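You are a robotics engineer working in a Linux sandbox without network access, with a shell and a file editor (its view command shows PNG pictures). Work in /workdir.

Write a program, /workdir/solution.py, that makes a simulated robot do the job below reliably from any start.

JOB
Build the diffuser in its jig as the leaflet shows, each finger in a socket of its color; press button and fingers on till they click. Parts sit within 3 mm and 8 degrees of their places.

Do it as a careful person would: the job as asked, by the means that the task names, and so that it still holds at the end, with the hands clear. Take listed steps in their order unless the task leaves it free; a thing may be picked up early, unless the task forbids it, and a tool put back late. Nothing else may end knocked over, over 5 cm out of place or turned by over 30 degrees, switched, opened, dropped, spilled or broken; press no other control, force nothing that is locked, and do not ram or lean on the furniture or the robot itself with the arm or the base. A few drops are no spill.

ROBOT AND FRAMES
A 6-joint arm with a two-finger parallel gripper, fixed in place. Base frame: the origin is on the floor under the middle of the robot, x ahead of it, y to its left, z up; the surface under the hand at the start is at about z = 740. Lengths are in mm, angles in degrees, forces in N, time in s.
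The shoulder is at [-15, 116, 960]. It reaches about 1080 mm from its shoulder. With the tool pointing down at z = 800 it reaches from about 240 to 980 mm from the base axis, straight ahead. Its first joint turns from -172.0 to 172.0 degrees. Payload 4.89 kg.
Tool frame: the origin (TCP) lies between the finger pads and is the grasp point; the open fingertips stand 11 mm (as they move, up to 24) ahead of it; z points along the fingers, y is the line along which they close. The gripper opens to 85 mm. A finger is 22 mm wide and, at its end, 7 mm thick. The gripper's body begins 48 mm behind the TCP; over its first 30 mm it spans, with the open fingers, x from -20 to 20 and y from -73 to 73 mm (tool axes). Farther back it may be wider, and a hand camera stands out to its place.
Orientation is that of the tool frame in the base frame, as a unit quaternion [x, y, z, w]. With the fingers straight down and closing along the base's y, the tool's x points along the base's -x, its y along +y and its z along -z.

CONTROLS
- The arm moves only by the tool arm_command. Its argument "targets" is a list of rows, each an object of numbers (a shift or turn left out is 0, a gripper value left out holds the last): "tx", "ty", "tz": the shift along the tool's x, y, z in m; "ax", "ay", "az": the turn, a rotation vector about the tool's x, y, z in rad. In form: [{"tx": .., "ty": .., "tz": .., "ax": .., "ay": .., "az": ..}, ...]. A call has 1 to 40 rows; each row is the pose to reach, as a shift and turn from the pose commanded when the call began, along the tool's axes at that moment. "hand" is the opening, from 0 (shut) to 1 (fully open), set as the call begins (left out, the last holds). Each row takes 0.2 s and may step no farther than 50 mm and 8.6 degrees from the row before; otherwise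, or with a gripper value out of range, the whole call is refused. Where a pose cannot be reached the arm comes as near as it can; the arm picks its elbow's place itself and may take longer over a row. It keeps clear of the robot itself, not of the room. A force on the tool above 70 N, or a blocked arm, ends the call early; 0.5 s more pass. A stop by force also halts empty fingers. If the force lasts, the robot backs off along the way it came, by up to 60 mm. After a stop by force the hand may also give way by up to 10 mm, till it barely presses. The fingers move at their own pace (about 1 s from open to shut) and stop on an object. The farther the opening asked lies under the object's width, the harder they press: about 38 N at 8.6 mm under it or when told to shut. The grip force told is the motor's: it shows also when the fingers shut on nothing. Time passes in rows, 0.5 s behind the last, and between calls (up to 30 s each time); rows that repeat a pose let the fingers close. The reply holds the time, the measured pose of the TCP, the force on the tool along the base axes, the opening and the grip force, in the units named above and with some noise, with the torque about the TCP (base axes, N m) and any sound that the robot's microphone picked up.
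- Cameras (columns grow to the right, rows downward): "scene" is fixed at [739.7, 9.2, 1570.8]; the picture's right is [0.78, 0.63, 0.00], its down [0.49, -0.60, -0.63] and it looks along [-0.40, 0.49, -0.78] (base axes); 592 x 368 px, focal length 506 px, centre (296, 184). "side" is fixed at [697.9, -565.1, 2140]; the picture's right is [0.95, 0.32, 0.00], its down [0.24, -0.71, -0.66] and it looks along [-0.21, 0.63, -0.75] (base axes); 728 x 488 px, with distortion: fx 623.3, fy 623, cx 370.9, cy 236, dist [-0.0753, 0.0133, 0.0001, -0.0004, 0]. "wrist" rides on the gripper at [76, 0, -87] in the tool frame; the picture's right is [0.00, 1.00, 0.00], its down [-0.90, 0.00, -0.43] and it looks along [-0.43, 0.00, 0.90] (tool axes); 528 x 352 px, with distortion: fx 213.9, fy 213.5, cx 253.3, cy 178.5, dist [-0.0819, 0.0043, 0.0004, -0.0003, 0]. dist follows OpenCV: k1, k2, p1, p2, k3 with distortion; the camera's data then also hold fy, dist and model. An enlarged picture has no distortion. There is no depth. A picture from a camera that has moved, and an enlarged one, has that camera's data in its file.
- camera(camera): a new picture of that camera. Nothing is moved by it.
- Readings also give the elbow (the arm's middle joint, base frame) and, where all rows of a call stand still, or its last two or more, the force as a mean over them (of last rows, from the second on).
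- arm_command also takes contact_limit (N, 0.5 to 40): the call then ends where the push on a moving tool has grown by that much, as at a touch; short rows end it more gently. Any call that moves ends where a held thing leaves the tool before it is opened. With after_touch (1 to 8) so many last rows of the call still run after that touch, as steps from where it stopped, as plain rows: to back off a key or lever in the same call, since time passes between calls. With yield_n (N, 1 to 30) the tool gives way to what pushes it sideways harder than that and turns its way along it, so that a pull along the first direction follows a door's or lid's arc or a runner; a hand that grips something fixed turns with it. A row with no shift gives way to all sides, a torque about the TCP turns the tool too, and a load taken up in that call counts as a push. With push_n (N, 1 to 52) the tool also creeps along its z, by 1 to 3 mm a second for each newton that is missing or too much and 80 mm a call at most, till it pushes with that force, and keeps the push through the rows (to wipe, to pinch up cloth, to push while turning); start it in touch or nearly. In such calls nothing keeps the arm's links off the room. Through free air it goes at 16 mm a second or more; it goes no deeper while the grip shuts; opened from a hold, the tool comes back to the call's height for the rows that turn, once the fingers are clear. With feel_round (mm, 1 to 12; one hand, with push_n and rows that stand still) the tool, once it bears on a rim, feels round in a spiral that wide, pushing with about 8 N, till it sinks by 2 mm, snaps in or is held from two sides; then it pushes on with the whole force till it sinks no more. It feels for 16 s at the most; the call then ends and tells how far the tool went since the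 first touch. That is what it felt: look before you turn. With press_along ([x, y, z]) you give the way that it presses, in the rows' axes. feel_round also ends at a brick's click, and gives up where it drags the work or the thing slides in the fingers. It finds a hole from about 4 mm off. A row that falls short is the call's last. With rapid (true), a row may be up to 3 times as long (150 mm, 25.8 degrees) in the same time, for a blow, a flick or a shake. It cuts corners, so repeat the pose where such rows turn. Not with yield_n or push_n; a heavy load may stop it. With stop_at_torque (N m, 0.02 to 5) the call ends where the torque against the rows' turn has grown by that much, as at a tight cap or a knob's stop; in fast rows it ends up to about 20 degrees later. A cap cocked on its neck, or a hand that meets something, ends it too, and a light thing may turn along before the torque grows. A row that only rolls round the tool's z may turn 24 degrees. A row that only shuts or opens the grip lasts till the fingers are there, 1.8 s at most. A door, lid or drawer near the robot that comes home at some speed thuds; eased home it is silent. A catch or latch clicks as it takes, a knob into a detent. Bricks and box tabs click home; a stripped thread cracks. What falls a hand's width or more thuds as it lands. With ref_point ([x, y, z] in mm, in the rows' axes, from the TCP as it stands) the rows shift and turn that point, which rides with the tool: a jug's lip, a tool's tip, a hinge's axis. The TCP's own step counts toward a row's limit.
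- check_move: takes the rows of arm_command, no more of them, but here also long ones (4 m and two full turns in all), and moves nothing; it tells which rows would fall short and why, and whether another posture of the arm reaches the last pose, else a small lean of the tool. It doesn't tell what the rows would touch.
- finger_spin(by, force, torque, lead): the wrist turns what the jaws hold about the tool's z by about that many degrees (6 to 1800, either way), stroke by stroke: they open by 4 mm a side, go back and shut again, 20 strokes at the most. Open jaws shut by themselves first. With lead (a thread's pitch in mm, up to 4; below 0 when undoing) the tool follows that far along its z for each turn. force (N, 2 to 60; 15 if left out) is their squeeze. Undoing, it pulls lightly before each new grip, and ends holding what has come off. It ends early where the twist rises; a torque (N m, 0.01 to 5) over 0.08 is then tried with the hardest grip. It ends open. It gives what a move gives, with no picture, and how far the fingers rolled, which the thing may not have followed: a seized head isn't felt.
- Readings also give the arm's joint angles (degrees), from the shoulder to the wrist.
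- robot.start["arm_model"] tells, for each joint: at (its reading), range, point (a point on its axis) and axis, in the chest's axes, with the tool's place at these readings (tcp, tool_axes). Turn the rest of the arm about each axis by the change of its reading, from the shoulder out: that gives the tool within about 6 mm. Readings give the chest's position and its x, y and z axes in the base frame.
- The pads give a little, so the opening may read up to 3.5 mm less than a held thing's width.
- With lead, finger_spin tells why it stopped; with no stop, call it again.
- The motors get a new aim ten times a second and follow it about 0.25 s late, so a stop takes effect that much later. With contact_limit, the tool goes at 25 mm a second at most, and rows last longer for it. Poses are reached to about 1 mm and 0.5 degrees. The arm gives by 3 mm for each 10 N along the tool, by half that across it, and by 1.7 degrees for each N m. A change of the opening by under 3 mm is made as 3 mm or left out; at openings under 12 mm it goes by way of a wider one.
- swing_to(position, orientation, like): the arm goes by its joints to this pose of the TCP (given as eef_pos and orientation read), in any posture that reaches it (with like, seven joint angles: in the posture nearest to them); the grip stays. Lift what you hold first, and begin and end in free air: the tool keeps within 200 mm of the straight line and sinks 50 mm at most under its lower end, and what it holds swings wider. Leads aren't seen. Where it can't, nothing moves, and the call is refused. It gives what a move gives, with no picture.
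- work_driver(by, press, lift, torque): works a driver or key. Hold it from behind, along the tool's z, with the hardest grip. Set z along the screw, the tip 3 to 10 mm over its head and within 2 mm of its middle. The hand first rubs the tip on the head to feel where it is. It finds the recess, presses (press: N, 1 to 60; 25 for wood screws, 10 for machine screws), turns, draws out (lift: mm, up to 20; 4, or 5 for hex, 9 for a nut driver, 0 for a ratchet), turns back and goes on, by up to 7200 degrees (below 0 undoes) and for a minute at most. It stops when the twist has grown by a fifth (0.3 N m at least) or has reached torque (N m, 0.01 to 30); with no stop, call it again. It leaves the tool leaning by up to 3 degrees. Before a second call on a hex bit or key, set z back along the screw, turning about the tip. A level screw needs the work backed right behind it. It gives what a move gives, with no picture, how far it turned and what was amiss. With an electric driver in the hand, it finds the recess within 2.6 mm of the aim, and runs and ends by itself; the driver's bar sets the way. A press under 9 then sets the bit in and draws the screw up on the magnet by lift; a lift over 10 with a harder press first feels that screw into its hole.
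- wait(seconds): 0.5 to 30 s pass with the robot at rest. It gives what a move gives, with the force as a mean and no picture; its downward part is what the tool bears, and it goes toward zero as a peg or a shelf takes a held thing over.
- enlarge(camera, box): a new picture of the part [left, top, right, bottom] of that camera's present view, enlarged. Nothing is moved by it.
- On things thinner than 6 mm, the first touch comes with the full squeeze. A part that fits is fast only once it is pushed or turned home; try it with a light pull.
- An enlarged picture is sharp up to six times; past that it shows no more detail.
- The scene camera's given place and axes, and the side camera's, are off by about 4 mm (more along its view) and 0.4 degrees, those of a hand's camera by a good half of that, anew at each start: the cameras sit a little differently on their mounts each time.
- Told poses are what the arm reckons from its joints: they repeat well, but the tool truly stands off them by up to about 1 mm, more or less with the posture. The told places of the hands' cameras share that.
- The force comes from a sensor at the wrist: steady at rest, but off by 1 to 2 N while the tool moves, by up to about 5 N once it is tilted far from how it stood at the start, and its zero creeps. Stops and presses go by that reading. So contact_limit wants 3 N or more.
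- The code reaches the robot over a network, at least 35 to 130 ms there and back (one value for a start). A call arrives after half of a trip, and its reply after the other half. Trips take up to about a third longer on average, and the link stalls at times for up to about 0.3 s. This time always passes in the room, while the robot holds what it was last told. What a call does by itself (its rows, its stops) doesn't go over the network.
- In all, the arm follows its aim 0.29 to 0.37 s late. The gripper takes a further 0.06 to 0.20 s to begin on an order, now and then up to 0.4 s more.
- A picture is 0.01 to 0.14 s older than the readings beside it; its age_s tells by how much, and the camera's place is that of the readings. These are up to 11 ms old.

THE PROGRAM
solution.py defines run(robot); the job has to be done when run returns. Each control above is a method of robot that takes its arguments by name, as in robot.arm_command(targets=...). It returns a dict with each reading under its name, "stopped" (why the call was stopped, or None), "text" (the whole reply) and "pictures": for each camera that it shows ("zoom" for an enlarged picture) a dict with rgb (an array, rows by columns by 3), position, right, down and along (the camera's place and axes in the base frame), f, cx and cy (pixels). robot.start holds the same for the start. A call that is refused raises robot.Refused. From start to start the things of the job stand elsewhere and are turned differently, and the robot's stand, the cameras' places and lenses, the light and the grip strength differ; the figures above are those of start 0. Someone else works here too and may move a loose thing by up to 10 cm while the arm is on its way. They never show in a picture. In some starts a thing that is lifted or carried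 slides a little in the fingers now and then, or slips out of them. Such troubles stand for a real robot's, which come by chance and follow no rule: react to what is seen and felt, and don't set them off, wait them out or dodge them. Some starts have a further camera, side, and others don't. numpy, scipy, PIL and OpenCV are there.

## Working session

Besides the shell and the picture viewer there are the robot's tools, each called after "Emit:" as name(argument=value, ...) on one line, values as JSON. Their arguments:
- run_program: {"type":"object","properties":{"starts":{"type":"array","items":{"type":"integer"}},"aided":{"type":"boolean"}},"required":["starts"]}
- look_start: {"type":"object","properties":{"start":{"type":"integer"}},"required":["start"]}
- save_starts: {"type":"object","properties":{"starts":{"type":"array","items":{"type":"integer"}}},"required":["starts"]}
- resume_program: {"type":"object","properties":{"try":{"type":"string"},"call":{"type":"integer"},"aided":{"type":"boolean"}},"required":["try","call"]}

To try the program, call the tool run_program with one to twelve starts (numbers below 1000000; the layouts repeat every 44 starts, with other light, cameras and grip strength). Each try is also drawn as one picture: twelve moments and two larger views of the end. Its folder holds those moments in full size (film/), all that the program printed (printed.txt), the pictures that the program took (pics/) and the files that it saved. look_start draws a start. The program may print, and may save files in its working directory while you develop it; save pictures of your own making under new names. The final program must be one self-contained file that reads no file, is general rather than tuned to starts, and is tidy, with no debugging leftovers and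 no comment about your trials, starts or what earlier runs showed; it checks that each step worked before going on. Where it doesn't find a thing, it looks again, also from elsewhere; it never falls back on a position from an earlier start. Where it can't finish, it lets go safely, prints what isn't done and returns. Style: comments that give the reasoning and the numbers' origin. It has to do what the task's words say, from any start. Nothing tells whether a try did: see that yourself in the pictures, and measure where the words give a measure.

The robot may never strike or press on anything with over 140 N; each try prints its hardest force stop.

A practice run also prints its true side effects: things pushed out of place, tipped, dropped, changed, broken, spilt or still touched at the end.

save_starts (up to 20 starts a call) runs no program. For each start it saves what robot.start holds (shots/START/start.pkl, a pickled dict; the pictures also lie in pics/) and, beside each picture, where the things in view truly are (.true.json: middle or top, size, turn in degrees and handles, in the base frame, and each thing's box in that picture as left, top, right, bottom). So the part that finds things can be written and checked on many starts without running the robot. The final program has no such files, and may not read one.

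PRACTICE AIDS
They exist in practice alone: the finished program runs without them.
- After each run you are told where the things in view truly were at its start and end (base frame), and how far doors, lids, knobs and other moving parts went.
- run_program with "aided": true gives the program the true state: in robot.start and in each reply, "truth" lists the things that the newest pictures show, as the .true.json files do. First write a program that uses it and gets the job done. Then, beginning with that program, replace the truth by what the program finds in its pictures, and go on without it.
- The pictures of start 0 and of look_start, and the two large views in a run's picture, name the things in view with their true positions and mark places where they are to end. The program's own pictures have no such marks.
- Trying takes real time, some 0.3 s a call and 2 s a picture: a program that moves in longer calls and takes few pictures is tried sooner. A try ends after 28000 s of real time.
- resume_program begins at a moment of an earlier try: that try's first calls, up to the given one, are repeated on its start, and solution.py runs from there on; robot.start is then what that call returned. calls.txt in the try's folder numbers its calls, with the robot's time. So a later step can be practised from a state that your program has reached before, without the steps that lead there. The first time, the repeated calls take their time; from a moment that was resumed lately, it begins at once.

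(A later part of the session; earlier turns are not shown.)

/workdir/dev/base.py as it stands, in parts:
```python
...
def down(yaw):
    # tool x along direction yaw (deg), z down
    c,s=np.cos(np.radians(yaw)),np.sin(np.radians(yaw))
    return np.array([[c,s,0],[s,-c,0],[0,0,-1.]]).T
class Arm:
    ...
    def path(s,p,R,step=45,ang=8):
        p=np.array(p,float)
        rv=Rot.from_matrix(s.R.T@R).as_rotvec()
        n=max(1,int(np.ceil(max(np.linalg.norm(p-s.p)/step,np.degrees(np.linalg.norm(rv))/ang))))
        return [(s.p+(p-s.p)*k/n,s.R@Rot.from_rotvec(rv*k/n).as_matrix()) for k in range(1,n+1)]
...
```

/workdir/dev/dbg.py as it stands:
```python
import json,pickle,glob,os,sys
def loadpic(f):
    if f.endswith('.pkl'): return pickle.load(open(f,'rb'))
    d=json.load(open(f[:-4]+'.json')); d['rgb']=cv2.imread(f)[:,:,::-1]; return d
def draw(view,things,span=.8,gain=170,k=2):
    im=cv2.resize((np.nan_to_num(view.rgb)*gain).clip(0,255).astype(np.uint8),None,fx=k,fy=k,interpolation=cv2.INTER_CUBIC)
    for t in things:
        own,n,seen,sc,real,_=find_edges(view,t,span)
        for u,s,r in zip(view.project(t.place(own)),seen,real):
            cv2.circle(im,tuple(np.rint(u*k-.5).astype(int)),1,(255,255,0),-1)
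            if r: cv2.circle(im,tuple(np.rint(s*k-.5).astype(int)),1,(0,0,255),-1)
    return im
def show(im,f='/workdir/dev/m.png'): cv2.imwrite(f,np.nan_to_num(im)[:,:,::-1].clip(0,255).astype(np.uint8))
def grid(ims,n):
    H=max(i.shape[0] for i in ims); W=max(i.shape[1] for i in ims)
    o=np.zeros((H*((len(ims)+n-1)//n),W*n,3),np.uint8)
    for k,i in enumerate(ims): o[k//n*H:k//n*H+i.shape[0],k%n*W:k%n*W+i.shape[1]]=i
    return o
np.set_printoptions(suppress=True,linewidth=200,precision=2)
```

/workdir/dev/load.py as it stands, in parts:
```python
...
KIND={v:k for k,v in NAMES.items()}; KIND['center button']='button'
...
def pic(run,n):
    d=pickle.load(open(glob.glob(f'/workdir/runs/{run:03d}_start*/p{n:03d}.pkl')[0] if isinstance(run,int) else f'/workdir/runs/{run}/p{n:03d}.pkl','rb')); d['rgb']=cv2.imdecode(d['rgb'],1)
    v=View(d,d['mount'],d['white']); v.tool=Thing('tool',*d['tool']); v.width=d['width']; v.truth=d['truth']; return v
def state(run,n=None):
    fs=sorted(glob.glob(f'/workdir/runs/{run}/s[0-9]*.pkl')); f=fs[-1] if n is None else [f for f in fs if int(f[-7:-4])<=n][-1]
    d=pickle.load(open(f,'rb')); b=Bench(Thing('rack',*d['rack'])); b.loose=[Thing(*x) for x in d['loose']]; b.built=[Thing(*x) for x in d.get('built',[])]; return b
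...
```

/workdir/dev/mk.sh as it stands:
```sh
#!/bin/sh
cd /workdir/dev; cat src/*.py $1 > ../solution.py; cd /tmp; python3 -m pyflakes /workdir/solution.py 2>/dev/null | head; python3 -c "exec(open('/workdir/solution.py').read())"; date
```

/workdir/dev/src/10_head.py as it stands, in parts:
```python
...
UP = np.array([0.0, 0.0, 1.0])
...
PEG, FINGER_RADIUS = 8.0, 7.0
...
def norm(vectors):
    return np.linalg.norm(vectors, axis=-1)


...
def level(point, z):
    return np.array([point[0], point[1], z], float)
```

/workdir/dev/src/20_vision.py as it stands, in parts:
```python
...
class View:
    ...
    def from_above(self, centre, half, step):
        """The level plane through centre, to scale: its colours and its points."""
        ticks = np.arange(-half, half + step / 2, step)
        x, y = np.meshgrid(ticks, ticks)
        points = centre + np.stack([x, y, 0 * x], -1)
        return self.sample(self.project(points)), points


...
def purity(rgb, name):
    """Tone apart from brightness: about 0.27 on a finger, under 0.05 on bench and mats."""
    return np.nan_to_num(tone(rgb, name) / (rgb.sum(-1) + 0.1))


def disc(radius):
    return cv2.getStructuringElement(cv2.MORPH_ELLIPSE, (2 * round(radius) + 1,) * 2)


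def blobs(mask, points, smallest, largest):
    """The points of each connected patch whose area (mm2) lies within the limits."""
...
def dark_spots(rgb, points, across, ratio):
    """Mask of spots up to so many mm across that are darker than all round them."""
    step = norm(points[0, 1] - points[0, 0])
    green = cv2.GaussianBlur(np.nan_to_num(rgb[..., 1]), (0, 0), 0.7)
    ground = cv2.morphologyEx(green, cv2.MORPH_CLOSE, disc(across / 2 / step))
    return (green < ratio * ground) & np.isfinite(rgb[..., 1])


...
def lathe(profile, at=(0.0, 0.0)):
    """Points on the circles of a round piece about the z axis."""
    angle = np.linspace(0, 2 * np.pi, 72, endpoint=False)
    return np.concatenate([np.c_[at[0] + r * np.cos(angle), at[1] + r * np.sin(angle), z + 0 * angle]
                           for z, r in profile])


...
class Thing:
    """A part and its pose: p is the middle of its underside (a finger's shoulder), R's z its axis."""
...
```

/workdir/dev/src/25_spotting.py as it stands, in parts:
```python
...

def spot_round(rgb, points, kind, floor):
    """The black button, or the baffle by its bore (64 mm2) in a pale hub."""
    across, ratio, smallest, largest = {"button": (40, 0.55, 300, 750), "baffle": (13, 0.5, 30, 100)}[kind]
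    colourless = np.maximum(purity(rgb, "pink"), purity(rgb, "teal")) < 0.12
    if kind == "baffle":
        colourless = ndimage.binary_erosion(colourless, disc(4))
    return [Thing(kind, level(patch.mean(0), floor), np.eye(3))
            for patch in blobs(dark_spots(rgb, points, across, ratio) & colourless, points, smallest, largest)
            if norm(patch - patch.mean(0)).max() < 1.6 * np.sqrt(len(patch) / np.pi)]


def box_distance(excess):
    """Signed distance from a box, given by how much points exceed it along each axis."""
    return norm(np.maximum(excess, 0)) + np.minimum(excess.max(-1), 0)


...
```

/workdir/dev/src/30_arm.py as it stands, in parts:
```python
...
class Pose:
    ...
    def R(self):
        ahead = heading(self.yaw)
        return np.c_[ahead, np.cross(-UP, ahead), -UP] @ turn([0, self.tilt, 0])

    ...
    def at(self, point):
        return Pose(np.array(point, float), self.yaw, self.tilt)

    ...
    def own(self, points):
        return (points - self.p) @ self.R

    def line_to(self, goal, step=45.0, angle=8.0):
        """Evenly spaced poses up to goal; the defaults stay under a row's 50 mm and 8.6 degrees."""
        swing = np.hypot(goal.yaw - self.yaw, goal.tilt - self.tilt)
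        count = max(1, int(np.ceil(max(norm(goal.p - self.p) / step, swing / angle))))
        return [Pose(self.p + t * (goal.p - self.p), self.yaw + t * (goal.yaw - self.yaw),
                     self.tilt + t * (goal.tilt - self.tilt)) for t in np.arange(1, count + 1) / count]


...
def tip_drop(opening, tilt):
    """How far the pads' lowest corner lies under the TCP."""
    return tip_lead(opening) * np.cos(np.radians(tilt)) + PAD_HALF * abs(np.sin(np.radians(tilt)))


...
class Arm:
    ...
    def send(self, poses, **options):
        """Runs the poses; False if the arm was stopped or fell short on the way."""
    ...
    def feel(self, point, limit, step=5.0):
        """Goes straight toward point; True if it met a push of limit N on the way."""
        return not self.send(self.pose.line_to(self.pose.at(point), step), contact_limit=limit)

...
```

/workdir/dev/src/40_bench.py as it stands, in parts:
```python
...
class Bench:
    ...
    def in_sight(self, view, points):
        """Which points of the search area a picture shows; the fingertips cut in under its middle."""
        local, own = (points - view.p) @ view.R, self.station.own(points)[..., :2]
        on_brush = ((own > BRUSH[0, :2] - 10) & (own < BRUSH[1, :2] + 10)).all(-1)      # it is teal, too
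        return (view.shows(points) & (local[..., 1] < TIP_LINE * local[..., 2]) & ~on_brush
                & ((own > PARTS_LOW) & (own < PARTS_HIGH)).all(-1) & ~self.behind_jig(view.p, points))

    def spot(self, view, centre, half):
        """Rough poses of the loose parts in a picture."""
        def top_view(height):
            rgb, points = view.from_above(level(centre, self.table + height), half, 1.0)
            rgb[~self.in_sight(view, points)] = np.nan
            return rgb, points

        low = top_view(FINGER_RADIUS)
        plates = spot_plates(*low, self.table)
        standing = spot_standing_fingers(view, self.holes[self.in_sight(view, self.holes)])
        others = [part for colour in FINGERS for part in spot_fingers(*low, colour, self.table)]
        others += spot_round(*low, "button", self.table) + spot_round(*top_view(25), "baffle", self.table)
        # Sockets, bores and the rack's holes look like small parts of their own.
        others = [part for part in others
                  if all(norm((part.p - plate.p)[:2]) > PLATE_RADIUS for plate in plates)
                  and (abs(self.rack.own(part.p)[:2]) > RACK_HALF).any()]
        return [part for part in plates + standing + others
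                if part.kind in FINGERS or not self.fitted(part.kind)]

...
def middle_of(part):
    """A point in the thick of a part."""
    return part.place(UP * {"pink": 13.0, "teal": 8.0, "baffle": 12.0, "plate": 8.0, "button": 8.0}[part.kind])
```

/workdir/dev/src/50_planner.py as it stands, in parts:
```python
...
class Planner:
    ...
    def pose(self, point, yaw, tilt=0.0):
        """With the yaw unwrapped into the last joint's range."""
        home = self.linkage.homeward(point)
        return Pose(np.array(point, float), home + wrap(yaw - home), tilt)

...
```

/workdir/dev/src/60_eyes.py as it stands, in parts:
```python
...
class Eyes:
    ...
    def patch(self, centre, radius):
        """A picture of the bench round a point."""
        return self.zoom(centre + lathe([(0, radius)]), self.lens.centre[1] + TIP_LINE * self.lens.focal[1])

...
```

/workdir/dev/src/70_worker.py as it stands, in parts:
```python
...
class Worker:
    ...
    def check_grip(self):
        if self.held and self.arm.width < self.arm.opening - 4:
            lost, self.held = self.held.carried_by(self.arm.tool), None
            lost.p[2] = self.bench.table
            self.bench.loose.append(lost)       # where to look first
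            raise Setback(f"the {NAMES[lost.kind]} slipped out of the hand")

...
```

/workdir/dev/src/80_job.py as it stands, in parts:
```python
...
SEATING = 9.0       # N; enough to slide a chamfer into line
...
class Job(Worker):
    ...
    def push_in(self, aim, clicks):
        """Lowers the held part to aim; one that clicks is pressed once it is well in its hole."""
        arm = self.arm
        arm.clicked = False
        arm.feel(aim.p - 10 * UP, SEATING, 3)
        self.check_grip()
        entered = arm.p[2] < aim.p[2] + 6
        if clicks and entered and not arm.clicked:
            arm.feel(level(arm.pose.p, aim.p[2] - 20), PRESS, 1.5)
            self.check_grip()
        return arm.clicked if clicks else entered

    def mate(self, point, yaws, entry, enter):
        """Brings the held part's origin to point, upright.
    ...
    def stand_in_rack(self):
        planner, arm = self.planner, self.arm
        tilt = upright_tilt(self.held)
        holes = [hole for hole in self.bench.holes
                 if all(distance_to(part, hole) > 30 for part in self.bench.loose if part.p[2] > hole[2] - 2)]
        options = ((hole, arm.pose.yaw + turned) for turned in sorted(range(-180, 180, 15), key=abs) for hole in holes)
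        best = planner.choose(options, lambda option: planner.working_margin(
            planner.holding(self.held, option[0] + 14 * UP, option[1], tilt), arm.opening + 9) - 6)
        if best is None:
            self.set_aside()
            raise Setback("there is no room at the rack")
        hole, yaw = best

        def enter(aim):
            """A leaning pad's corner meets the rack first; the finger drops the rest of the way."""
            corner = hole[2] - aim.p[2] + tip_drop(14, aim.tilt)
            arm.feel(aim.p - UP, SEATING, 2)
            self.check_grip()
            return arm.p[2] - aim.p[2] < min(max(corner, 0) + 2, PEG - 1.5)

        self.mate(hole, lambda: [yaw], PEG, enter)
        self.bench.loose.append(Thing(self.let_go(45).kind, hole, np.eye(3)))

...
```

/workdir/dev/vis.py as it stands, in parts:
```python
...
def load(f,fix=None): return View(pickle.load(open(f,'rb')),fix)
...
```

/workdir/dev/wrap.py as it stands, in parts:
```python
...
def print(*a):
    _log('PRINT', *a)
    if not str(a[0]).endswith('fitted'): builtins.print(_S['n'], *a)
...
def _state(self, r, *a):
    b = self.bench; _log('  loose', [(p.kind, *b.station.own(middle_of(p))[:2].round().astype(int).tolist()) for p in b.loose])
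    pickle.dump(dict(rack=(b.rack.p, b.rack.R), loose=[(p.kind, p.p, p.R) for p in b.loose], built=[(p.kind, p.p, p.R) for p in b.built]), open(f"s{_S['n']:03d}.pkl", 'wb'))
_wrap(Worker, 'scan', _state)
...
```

View /workdir/runs/011_start0/film.png

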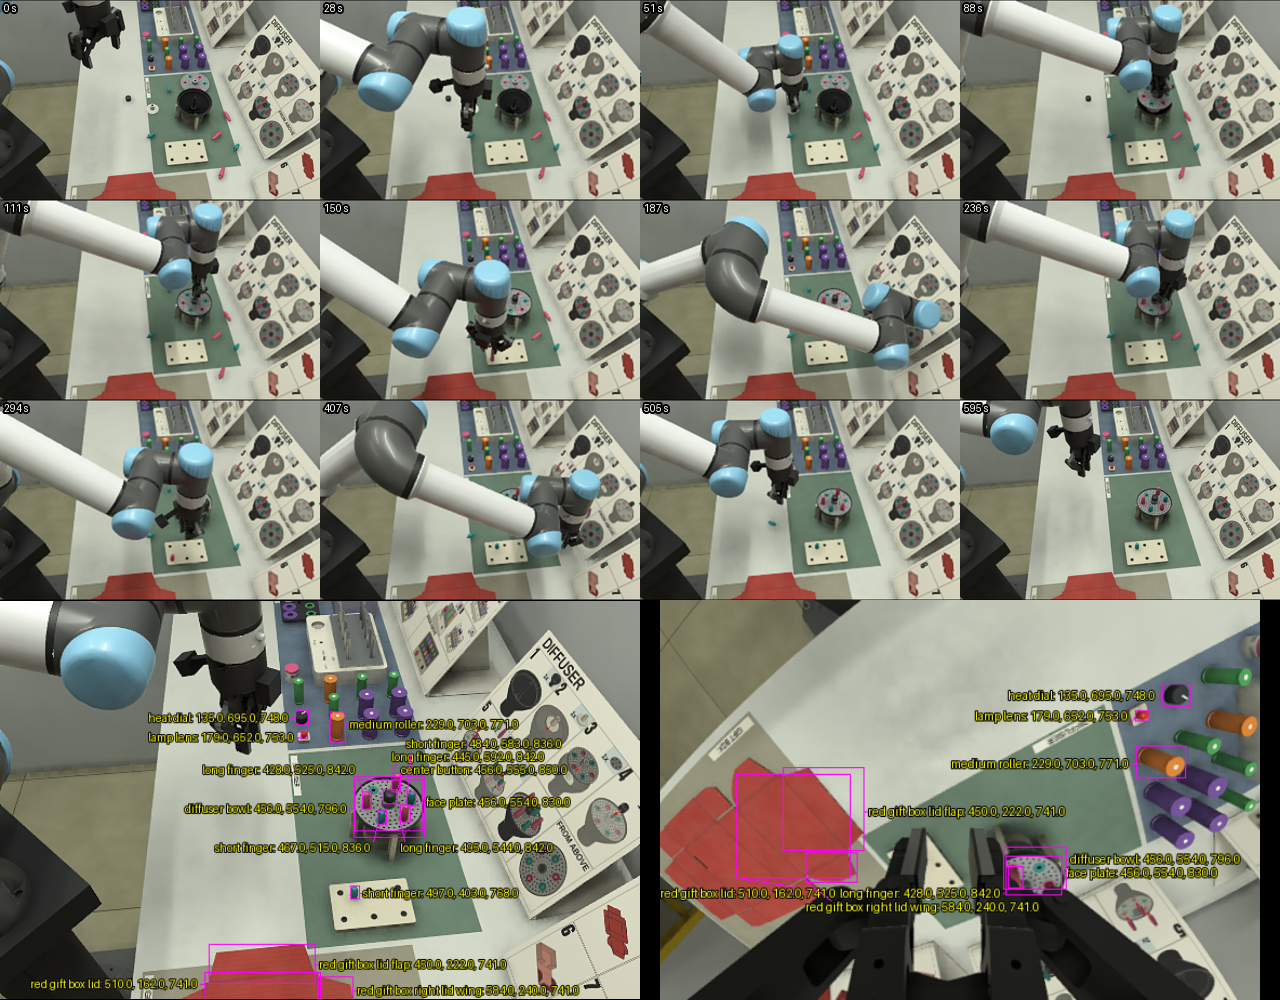

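```bash
cd /workdir/dev; grep -n "loose\|survey" ../runs/011_start5/log.txt | cut -c1-200 | head -8; cat > t10.py <<'E'
exec(open('/workdir/dev/load.py').read())
ims=[]
for run in ('011_start5','011_start16'):
    b=state(run)
    for f in sorted(glob.glob(f'../runs/{run}/p*.pkl')):
        n=int(f[-7:-4]); v=pic(run,n)
        t=[t for t in v.truth if 'button' in t['name']]
        if not t or n<17: continue
        c=np.array(t[0]['centre'],float); c[2]=b.table+7
        if not b.in_sight(v,c[None])[0]: continue
        rgb,P=v.from_above(c,40,1.)
        g=cv2.GaussianBlur(np.nan_to_num(rgb[...,1]),(0,0),.7); gr=cv2.morphologyEx(g,cv2.MORPH_CLOSE,disc(20))
        m=dark_spots(rgb,P,40,.55); col=np.maximum(purity(rgb,'pink'),purity(rgb,'teal'))<.12
        print(run,n,b.station.own(c).round(),rgb[40,40],gr[40,40].round(2),m.sum(),(m&col).sum(),[len(x) for x in blobs(m&col,P,50,2000)])
        ims.append(cv2.resize(np.hstack([np.nan_to_num(rgb)*250,np.dstack([m,m&col,m&col])*255.]).clip(0,255).astype(np.uint8),None,fx=2,fy=2))
show(grid(ims[:16],4))
E
python3 t10.py
```

```text
2:[ 16   23.3] survey [(150, -190), (150, 50), (0, 115), (-130, 50), (-110, -190)]
3:[ 18   27.2]   loose [('pink', 167, -203), ('pink', 69, -206), ('pink', -52, -101), ('baffle', -17, -199)]
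4:[ 20   30.2]   loose [('pink', 167, -203), ('pink', 69, -206), ('pink', -52, -101), ('baffle', -17, -199), ('teal', 272, -29), ('teal', 75, 90), ('teal', -30, 110)]
5:[ 22   34.4]   loose [('pink', 167, -203), ('pink', 69, -206), ('baffle', -17, -199), ('teal', 272, -29), ('pink', -54, -102), ('teal', 74, 90), ('teal', -30, 110)]
6:[ 24   37.7]   loose [('pink', 167, -203), ('pink', 69, -206), ('baffle', -17, -199), ('teal', 272, -29), ('teal', 74, 90), ('plate', -169, 81), ('pink', -52, -101), ('teal', -30, 110)]
7:[ 26   41.4]   loose [('pink', 167, -203), ('teal', 272, -29), ('teal', 74, 90), ('plate', -169, 81), ('teal', -30, 110), ('pink', 71, -206), ('pink', -52, -101), ('baffle', -16, -199)]
10:[ 30   46.8]   loose [('pink', 167, -203), ('teal', 272, -29), ('teal', 74, 90), ('plate', -169, 81), ('teal', -30, 110), ('pink', -52, -101), ('pink', 70, -206), ('baffle', -17, -199)]
29:[ 47   75.9]   loose [('pink', 167, -203), ('teal', 272, -29), ('teal', 74, 90), ('teal', -30, 110), ('pink', -52, -101), ('pink', 70, -206), ('plate', -169, 80)]
011_start5 24 [-189.  -27.    7.] [0.5  0.49 0.49] 0.52 165 165 [93, 70]
011_start5 47 [-189.  -27.    7.] [0.57 0.56 0.56] 0.6 286 286 [207, 73]
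011_start5 48 [-189.  -27.    7.] [0.56 0.55 0.55] 0.54 151 151 [151]
011_start5 75 [-189.  -27.    7.] [0.49 0.48 0.49] 0.51 166 166 [91, 72]
011_start5 81 [-189.  -27.    7.] [0.56 0.54 0.56] 0.69 480 480 [430, 50]
011_start5 83 [-189.  -27.    7.] [0.44 0.43 0.44] 0.53 389 389 [255, 134]
011_start5 85 [-189.  -27.    7.] [0.56 0.55 0.55] 0.6 362 362 [266, 95]
011_start16 26 [-146. -121.    7.] [0.62 0.61 0.63] 0.68 451 319 [257]
011_start16 30 [-146. -121.    7.] [0.49 0.49 0.5 ] 0.6 548 399 [51, 316]
011_start16 75 [-146. -121.    7.] [0.51 0.5  0.52] 0.59 431 283 [183]
011_start16 85 [-146. -121.    7.] [0.56 0.56 0.57] 0.62 459 328 [271]
011_start16 89 [-146. -121.    7.] [0.57 0.56 0.57] 0.65 563 405 [73, 316]
011_start16 91 [-146. -121.    7.] [0.37 0.37 0.38] 0.49 354 215 [114]
```

View /workdir/dev/m.png

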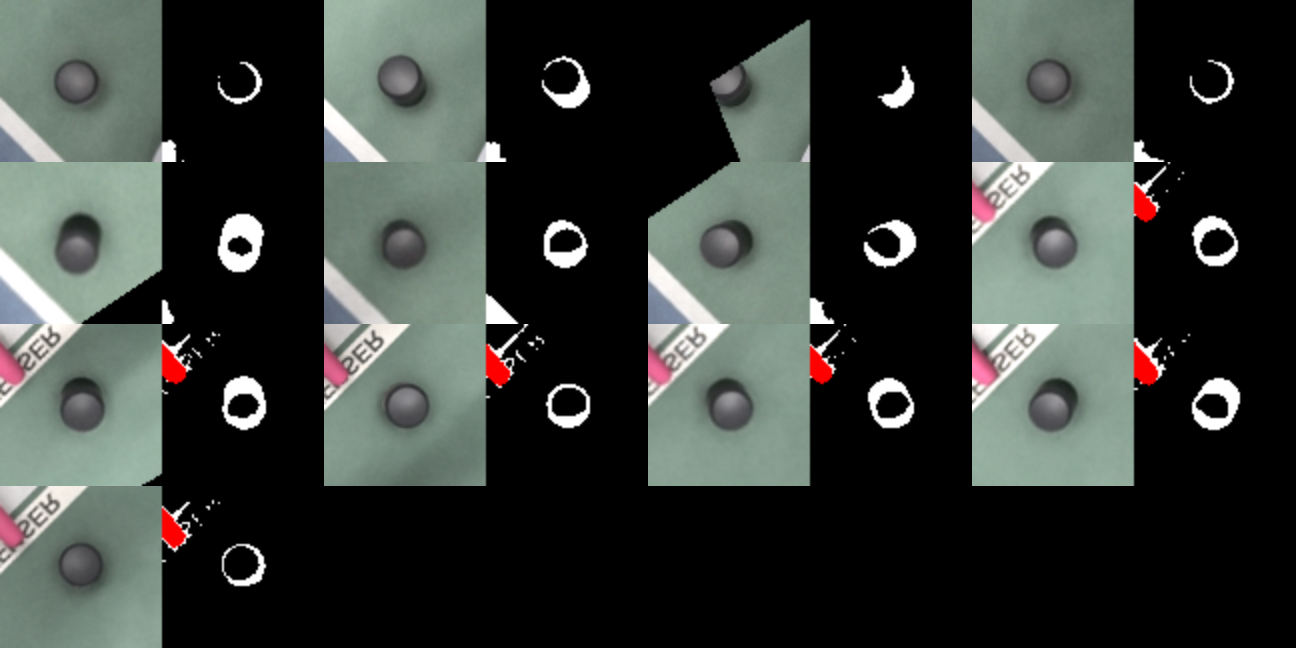

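```bash
cd /workdir/runs; cat > /workdir/dev/lg <<'E'
#!/bin/sh
awk -F'[][]' -v a=$2 -v b=$3 '{split($2,x," "); if (x[1]>=a && x[1]<=b) print}' /workdir/runs/$1/log.txt | grep -v centred | sed 's/  */ /g' | cut -c1-${4:-190}
E
chmod +x /workdir/dev/lg; /workdir/dev/lg 011_start1 135 190; echo; /workdir/dev/lg 011_start16 48 62
```

```text
[135 205.2] track <pink [351.85 390.07 748.22] ax[-0.96 -0.28 -0.09] x20 m0.94> d [ 0. 0.8 -0.6] dax [ 0. -0.06] true-own [ 1.3 0.8 -0. ] tilt 95 yaw 105.0
[135 205.2] pick <pink [351.85 390.07 748.22] ax[-0.96 -0.28 -0.09] x20 m0.94> G(P([331.21 384.02 766.46] 196 -42.0) 14 25)
[136 205.2] . {'hand': 0.29} [296.3, 370.6, 898.9] F [0.1, 0.7, -1.1] w 26.0 0.0 []
[138 213.8] track <pink [352. 390.56 748.23] ax[-0.96 -0.28 -0.09] x20 m0.98> d [ 0. -0.4 -0.3] dax [-0. -0.] true-own [ 1.2 0.3 -0. ] tilt 95 yaw 105.0
[139 213.8] . {'contact_limit': 5.0} [330.8, 384.2, 765.2] F [0.0, 2.0, 0.2] w 26.0 0.2 []
[140 215.8] . {'hand': 0.0} [330.7, 384.2, 765.2] F [-0.3, 2.7, 0.2] w 13.6 21.8 []
[141 218.8] stand_in_rack
[143 223.7] track <pink [578.75 359.97 773.44] ax[-0.04 -0.01 1. ] x16 m0.69> d [ 0.3 -0. 0.5] dax [-0.04 -0. ] true-own [-2.2 -0.8 -5.2] tilt 2 yaw 119.0
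[143 223.7] track <pink [576.18 359.12 774.51] ax[0.06 0.02 1. ] x16 m0.85> d [-2.4 -0.1 1.6] dax [ 0.06 -0. ] true-own [-1. -0.3 -6.3] tilt 2 yaw 119.0
[146 226.5] . {'contact_limit': 9.0} [597.8, 365.5, 786.1] F [-0.8, -0.9, 0.7] w 13.2 21.5 ['stopped in row 4']
[149 230.2] . {'contact_limit': 9.0} [596.0, 365.2, 785.6] F [-0.4, -0.9, 0.9] w 13.2 22.2 ['stopped in row 4']
[153 235.1] . {'contact_limit': 9.0} [600.6, 366.8, 785.4] F [0.3, -0.4, 1.9] w 13.2 22.0 ['stopped in row 4']
[157 239.9] . {'contact_limit': 9.0} [598.1, 363.6, 785.8] F [-0.1, 0.1, 1.8] w 13.2 22.1 ['stopped in row 4']
[161 244.8] . {'contact_limit': 9.0} [597.3, 367.5, 785.8] F [0.0, -2.6, 2.1] w 13.2 22.1 ['stopped in row 4']
[166 250.8] . {'contact_limit': 9.0} [593.5, 364.4, 786.0] F [-1.4, -1.2, 1.7] w 13.2 21.8 ['stopped in row 4']
[169 254.8] . {'contact_limit': 9.0} [601.8, 366.8, 784.8] F [0.9, 0.2, 2.3] w 13.2 21.6 ['stopped in row 4']
[171 258.5] PRINT trying again: the long finger did not go in
[171 258.5] set_aside
[173 263.3] . {'contact_limit': 4.0} [327.6, 372.8, 785.8] F [0.4, 1.8, -1.3] w 13.2 21.9 []
[173 265.2] let_go
[174 265.2] . {'hand': 0.27} [327.6, 372.8, 785.8] F [0.4, 1.9, -1.5] w 22.8 0.1 []
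[175 268.0] fit_finger 2
[177 270.6] loose [('teal', 233, 110), ('pink', -29, -131), ('teal', 31, -166), ('pink', -12, -269), ('teal', -115, -197)]
[178 270.6] track <pink [338.49 377.52 748.17] ax[-0.95 -0.3 -0.09] x20 m0.96> d [0. 0.6 0.1] dax [ 0. -0.04] true-own [1.6 0.6 0. ] tilt 95 yaw 106.0
[178 270.6] pick <pink [338.49 377.52 748.17] ax[-0.95 -0.3 -0.09] x20 m0.96> G(P([317.97 371.08 766.41] 197 -42.0) 14 25)
[179 270.6] . {'hand': 0.29} [371.9, 386.0, 899.6] F [0.4, 0.3, -0.8] w 26.0 0.0 []
[181 275.6] track <pink [338.35 377.52 748.15] ax[-0.95 -0.3 -0.09] x20 m0.98> d [ 0. -0. 0.1] dax [-0. 0.] true-own [1.8 0.6 0.1] tilt 95 yaw 106.0
[182 275.6] . {'contact_limit': 5.0} [317.6, 371.0, 766.0] F [0.7, 1.9, -0.7] w 26.0 0.1 []
[183 277.6] . {'hand': 0.0} [317.6, 371.1, 766.0] F [0.6, 1.8, -0.5] w 13.6 21.5 []
[184 280.6] stand_in_rack
[186 285.6] track <pink [577.27 359.42 773.87] ax[0.02 0. 1. ] x18 m1.00> d [-0.7 -0.2 0.2] dax [ 0.02 -0. ] true-own [ 0.4 0.5 -1.7] tilt 0 yaw 120.0
[186 285.6] track <pink [577.27 359.41 773.85] ax[0.02 0. 1. ] x18 m1.00> d [-0.7 -0.3 0.2] dax [ 0.02 -0. ] true-own [ 0.4 0.5 -1.7] tilt 0 yaw 120.0
[190 289.4] . {'contact_limit': 9.0} [597.0, 365.7, 781.6] F [-0.9, -0.3, 1.3] w 13.6 21.6 ['stopped in row 5']

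[ 48 74.8] track <bowl [491.94 589.86 740.2 ] ax[-0. -0. 1.] x-45 m0.98> d [0.1 0.1 0.1] dax [-0. -0.] true-own [-0.9 0.2 -0.2] tilt 0 yaw -45.0
[ 48 74.8] track <baffle [492.09 589.31 798.26] ax[ 0. -0. 1.] x-135 m0.86> d [0.2 0.6 1.6] dax [-0. 0.] true-own [-0.1 0.7 -1.8] tilt 0 yaw -156.0
[ 48 74.8] PRINT air baffle fitted
[ 48 74.8] fit_on_post plate
[ 50 77.1] loose [('pink', 166, -174), ('pink', 43, 113), ('teal', 84, 103), ('pink', -159, -172), ('teal', -20, -92), ('button', -144, -121), ('plate', -143, 49), ('teal', -36, 114)]
[ 51 77.1] track <plate [425.23 726.58 740.17] ax[-0. -0. 1.] x-133 m1.00> d [ 0.2 -0.4 0.1] dax [0. 0.] true-own [-0.2 0.4 -0.2] tilt 0 yaw -43.0
[ 51 77.1] pick <plate [425.23 726.58 740.17] ax[-0. -0. 1.] x-133 m1.00> G(P([425.23 726.58 774.92] 235 0.0) 24 35)
[ 52 77.1] . {'hand': 0.41} [452.4, 754.7, 899.8] F [-0.1, 0.1, -0.4] w 35.3 0.0 []
[ 54 80.5] track <plate [422.85 728.69 740.17] ax[-0. -0. 1.] x-133 m0.02> d [ 0.1 -3.2 0. ] dax [0. 0.] true-own [35.1 58.3 -0.2] tilt 0 yaw -43.0
[ 54 80.5] PRINT trying again: the face plate is no longer where it was
[ 54 80.5] fit_on_post plate
[ 56 82.5] loose [('pink', 166, -174), ('pink', 43, 113), ('teal', 84, 103), ('pink', -159, -172), ('teal', -20, -92), ('button', -144, -121), ('plate', -162, 116), ('teal', -34, 114)]
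[ 58 86.2] loose [('pink', 166, -174), ('pink', 43, 113), ('teal', 84, 103), ('pink', -159, -172), ('teal', -20, -92), ('button', -144, -121), ('teal', -34, 114), ('plate', -162, 115)]
[ 59 86.2] track <plate [458.74 787.14 740.16] ax[-0. 0. 1.] x-133 m1.00> d [-0.2 -0.3 0.1] dax [ 0. -0.] true-own [-0.7 -0.1 -0.2] tilt 0 yaw -43.0
[ 59 86.2] pick <plate [458.74 787.14 740.16] ax[-0. 0. 1.] x-133 m1.00> G(P([458.74 787.14 774.91] 235 0.0) 24 35)
[ 61 89.8] track <plate [458.81 787.03 740.23] ax[0. 0. 1.] x-133 m1.00> d [0. 0.1 0.1] dax [-0. 0.] true-own [-0.8 -0. -0.2] tilt 0 yaw -43.0
[ 62 89.8] . {'contact_limit': 5.0} [458.9, 787.1, 774.6] F [-0.5, 0.3, 0.2] w 35.3 0.1 []
```

```bash
cd /workdir/dev; python3 - <<'E'
def sub(f,a,b):
    s=open(f).read(); assert s.count(a)==1,(f,a,s.count(a)); open(f,'w').write(s.replace(a,b))
s=open('src/25_spotting.py').read()
a=s.index('def spot_round'); b=s.index('def box_distance')
s=s[:a]+'''def round_blobs(mask, points, smallest, largest):
    return [patch.mean(0) for patch in blobs(mask, points, smallest, largest)
            if norm(patch - patch.mean(0)).max() < 1.6 * np.sqrt(len(patch) / np.pi)]


def colourless(rgb):
    return np.maximum(purity(rgb, "pink"), purity(rgb, "teal")) < 0.12


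def spot_buttons(rgb, points, floor):
    """The button is darker than the bench. Its gloss can be as bright as the mat, but is grey."""
    smooth = cv2.GaussianBlur(np.nan_to_num(rgb), (0, 0), 1.0)
    green = smooth[..., 1] / (smooth.mean(-1) + 0.01) - 1      # about 0.09 on the mat
    mat = cv2.morphologyEx(green, cv2.MORPH_CLOSE, disc(20))
    grey = (mat > 0.05) & (green < 0.4 * mat) & (smooth[..., 1] < 0.8) & np.isfinite(rgb[..., 1])
    mask = ndimage.binary_fill_holes((dark_spots(rgb, points, 40, 0.6) | grey) & colourless(rgb))
    return [Thing("button", level(middle, floor), np.eye(3))
            for middle in round_blobs(ndimage.binary_opening(mask, disc(7)), points, 280, 800)]


def spot_baffles(rgb, points, floor):
    """The baffle shows best by its dark bore (64 mm2) in a pale hub."""
    mask = dark_spots(rgb, points, 13, 0.5) & ndimage.binary_erosion(colourless(rgb), disc(4))
    return [Thing("baffle", level(middle, floor), np.eye(3)) for middle in round_blobs(mask, points, 30, 100)]


'''+s[b:]
open('src/25_spotting.py','w').write(s)
sub('src/40_bench.py','others += spot_round(*low, "button", self.table) + spot_round(*top_view(25), "baffle", self.table)','others += spot_buttons(*low, self.table) + spot_baffles(*top_view(25), self.table)')
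sub('wrap.py',"pickle.dump(dict(rack=","pickle.dump(dict(args=a, rack=")
E
cat > t11.py <<'E'
# recall / false alarms of spot() over all scan pictures of aided runs
exec(open('/workdir/dev/load.py').read())
import collections
st=collections.Counter(); ims=[]
for d in sorted(glob.glob('../runs/0[0-9][0-9]_start*')):
    run=os.path.basename(d)
    if int(run[:3])<int(sys.argv[1]): continue
    for f in sorted(glob.glob(d+'/s[0-9]*.pkl')):
        n=int(f[-7:-4])
        if n>int(sys.argv[2]) or not os.path.exists(f'{d}/p{n:03d}.pkl'): continue
        v=pic(run,n); b=state(run,n); b.built=[]
        if not v.truth: continue
        c=v.p+v.R[:,2]*(b.table-v.p[2])/v.R[2,2]; half=min(273,(v.p[2]-b.table)*(.8 if v.p[2]-b.table>300 else .68))
        a=pickle.load(open(f,'rb')).get('args')
        if a: c,half=a[0],1.3*a[1]
        found=b.spot(v,c,half)
        T=[(KIND[t['name']],np.array(t['centre'])) for t in v.truth if t['name'] in KIND]
        def crop(p): ims.append(cv2.resize((np.nan_to_num(v.from_above(level(p,b.table+7),40,1.)[0])*230).clip(0,255).astype(np.uint8),None,fx=2,fy=2))
        for k,p in T:
            if p[2]>775: continue
            pts=p+lathe([(0,{'plate':60,'baffle':25}.get(k,22))])
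            if not(b.in_sight(v,pts).all() and (abs(pts-c)[:,:2]<half).all()): continue
            ok=any(x.kind==k and norm((middle_of(x)-p)[:2])<8 for x in found); st[k,'hit' if ok else 'miss']+=1
            if not ok: print('miss',run,n,k,b.station.own(p).round()); crop(p)
        for x in found:
            if not any(k==x.kind and norm((middle_of(x)-p)[:2])<12 for k,p in T): st[x.kind,'false']+=1; print('false',run,n,x.kind,b.station.own(x.p).round()); crop(x.p)
print(sorted(st.items()))
if ims: show(grid(ims[:40],8))
E
time python3 t11.py 9 100
```

```text
false 010_start0 18 button [204. -94.   0.]
false 010_start0 20 button [99. 70.  0.]
false 010_start0 22 button [98. 70.  0.]
false 010_start0 82 button [99. 70.  0.]
false 011_start0 18 button [204. -95.   0.]
false 011_start0 20 button [99. 69.  0.]
false 011_start0 22 button [99. 69.  0.]
false 011_start0 80 button [99. 70.  0.]
false 011_start1 18 button [204. -96.   0.]
false 011_start1 18 button [ -26. -124.    0.]
false 011_start1 20 button [ 284. -113.    0.]
false 011_start1 20 button [108.  68.   0.]
false 011_start1 26 button [-155. -138.    0.]
false 011_start1 30 button [-156. -137.    0.]
false 011_start1 64 button [204. -98.   0.]
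false 011_start1 83 button [ -26. -124.    0.]
false 011_start16 95 button [204.  -1.   0.]
false 011_start5 18 button [ -53. -100.    0.]
false 011_start5 24 button [ -54. -100.    0.]
false 011_start5 69 button [ -53. -101.    0.]
false 011_start5 75 button [ -54. -100.    0.]
false 011_start5 81 button [ -53. -100.    0.]
[(('baffle', 'hit'), 13), (('button', 'false'), 22), (('button', 'hit'), 15), (('pink', 'hit'), 61), (('plate', 'hit'), 10), (('teal', 'hit'), 59)]
real	0m30.504s
user	0m29.615s
sys	0m1.021s
```

View /workdir/dev/m.png

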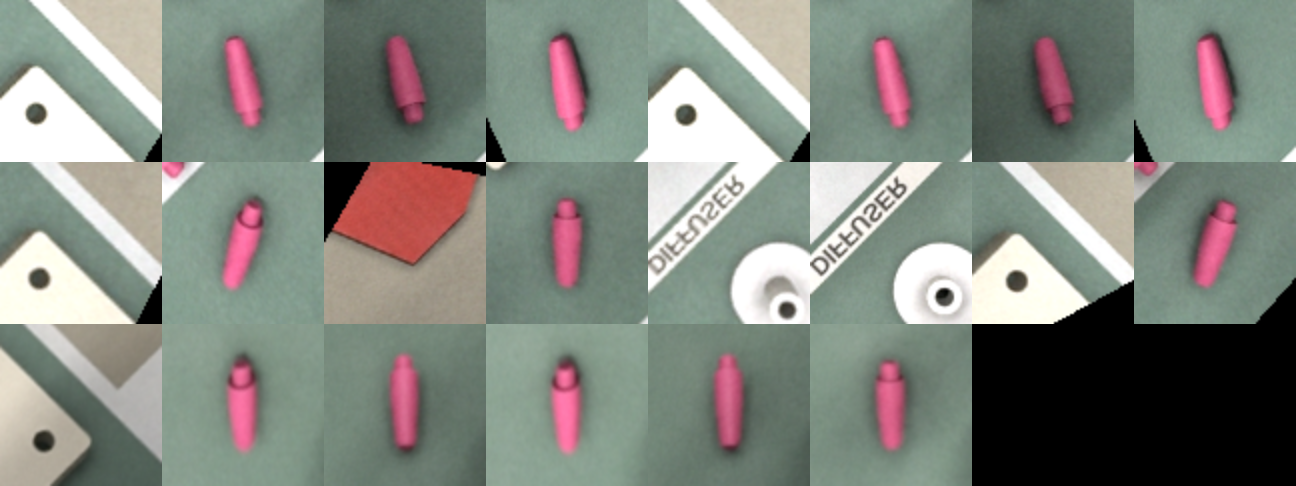

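```bash
cd /workdir/dev; python3 - <<'E'
def sub(f,a,b):
    s=open(f).read(); assert s.count(a)==1,(f,a,s.count(a)); open(f,'w').write(s.replace(a,b))
sub('src/25_spotting.py','''    mask = ndimage.binary_fill_holes((dark_spots(rgb, points, 40, 0.6) | grey) & colourless(rgb))
    return [Thing("button", level(middle, floor), np.eye(3))
            for middle in round_blobs(ndimage.binary_opening(mask, disc(7)), points, 280, 800)]
''','''    mask = ndimage.binary_opening(ndimage.binary_fill_holes(dark_spots(rgb, points, 40, 0.6) | grey), disc(7))
    mask = ndimage.binary_propagation(ndimage.binary_erosion(mask & (abs(green) < 0.05), disc(4)), mask=mask)
    return [Thing("button", level(middle, floor), np.eye(3)) for middle in round_blobs(mask, points, 280, 800)]
''')
sub('src/25_spotting.py','''def colourless(rgb):
    return np.maximum(purity(rgb, "pink"), purity(rgb, "teal")) < 0.12


''','')
sub('src/25_spotting.py','''    mask = dark_spots(rgb, points, 13, 0.5) & ndimage.binary_erosion(colourless(rgb), disc(4))
''','''    colourless = np.maximum(purity(rgb, "pink"), purity(rgb, "teal")) < 0.12
    mask = dark_spots(rgb, points, 13, 0.5) & ndimage.binary_erosion(colourless, disc(4))
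''')
s=open('src/80_job.py').read()
a=s.index('        def enter(aim):'); b=s.index('        self.mate(hole')
s=s[:a]+'''        rack_top = []

        def touch_down(point):
            arm.feel(point, SEATING, 2)
            self.check_grip()
            return arm.p[2]

        def enter(aim):
            """A leaning pad's corner meets the rack first; the finger drops the rest of the way."""
            ready, corner = arm.pose.p, hole[2] - aim.p[2] + tip_drop(14, aim.tilt)
            depth = touch_down(aim.p - UP)
            if depth < aim.p[2] + min(max(corner, 0) + 2, PEG - 2.5):
                return True
            # The camera looks along the finger here and cannot tell how far it has slid down.
            # So the stop is compared with one on the bare rack, halfway to the rack's middle.
            if not rack_top:
                aside = ready + 0.5 * level(self.bench.rack.p - hole, 0) * 30 / norm((self.bench.rack.p - hole)[:2])
                above = 8 * UP
                arm.send(arm.pose.line_to(arm.pose.at(ready + above), 8) + [arm.pose.at(aside + above)] * 3)
                rack_top.append(touch_down(level(aside, aim.p[2] - 1)))
                arm.send(arm.pose.line_to(arm.pose.at(aside + above), 8) + [arm.pose.at(ready + above)] * 3)
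                depth = touch_down(level(ready, aim.p[2] - 1))
            return depth < rack_top[0] - 2.5

'''+s[b:]
s=s.replace('''        """Lowers the held part to aim; one that clicks is pressed once it is well in its hole."""''','''        """Lowers the held part to aim, and presses on one that has to click."""''')
s=s.replace('''        entered = arm.p[2] < aim.p[2] + 6
        if clicks and entered and not arm.clicked:''','''        if clicks and not arm.clicked:''')
s=s.replace('return arm.clicked if clicks else entered','return arm.clicked if clicks else arm.p[2] < aim.p[2] + 10')
open('src/80_job.py','w').write(s)
E
python3 t11.py 9 100; ./mk.sh wrap.py
```

```text
[(('baffle', 'hit'), 13), (('button', 'hit'), 15), (('pink', 'hit'), 61), (('plate', 'hit'), 10), (('teal', 'hit'), 59)]
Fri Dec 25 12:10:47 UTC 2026
```

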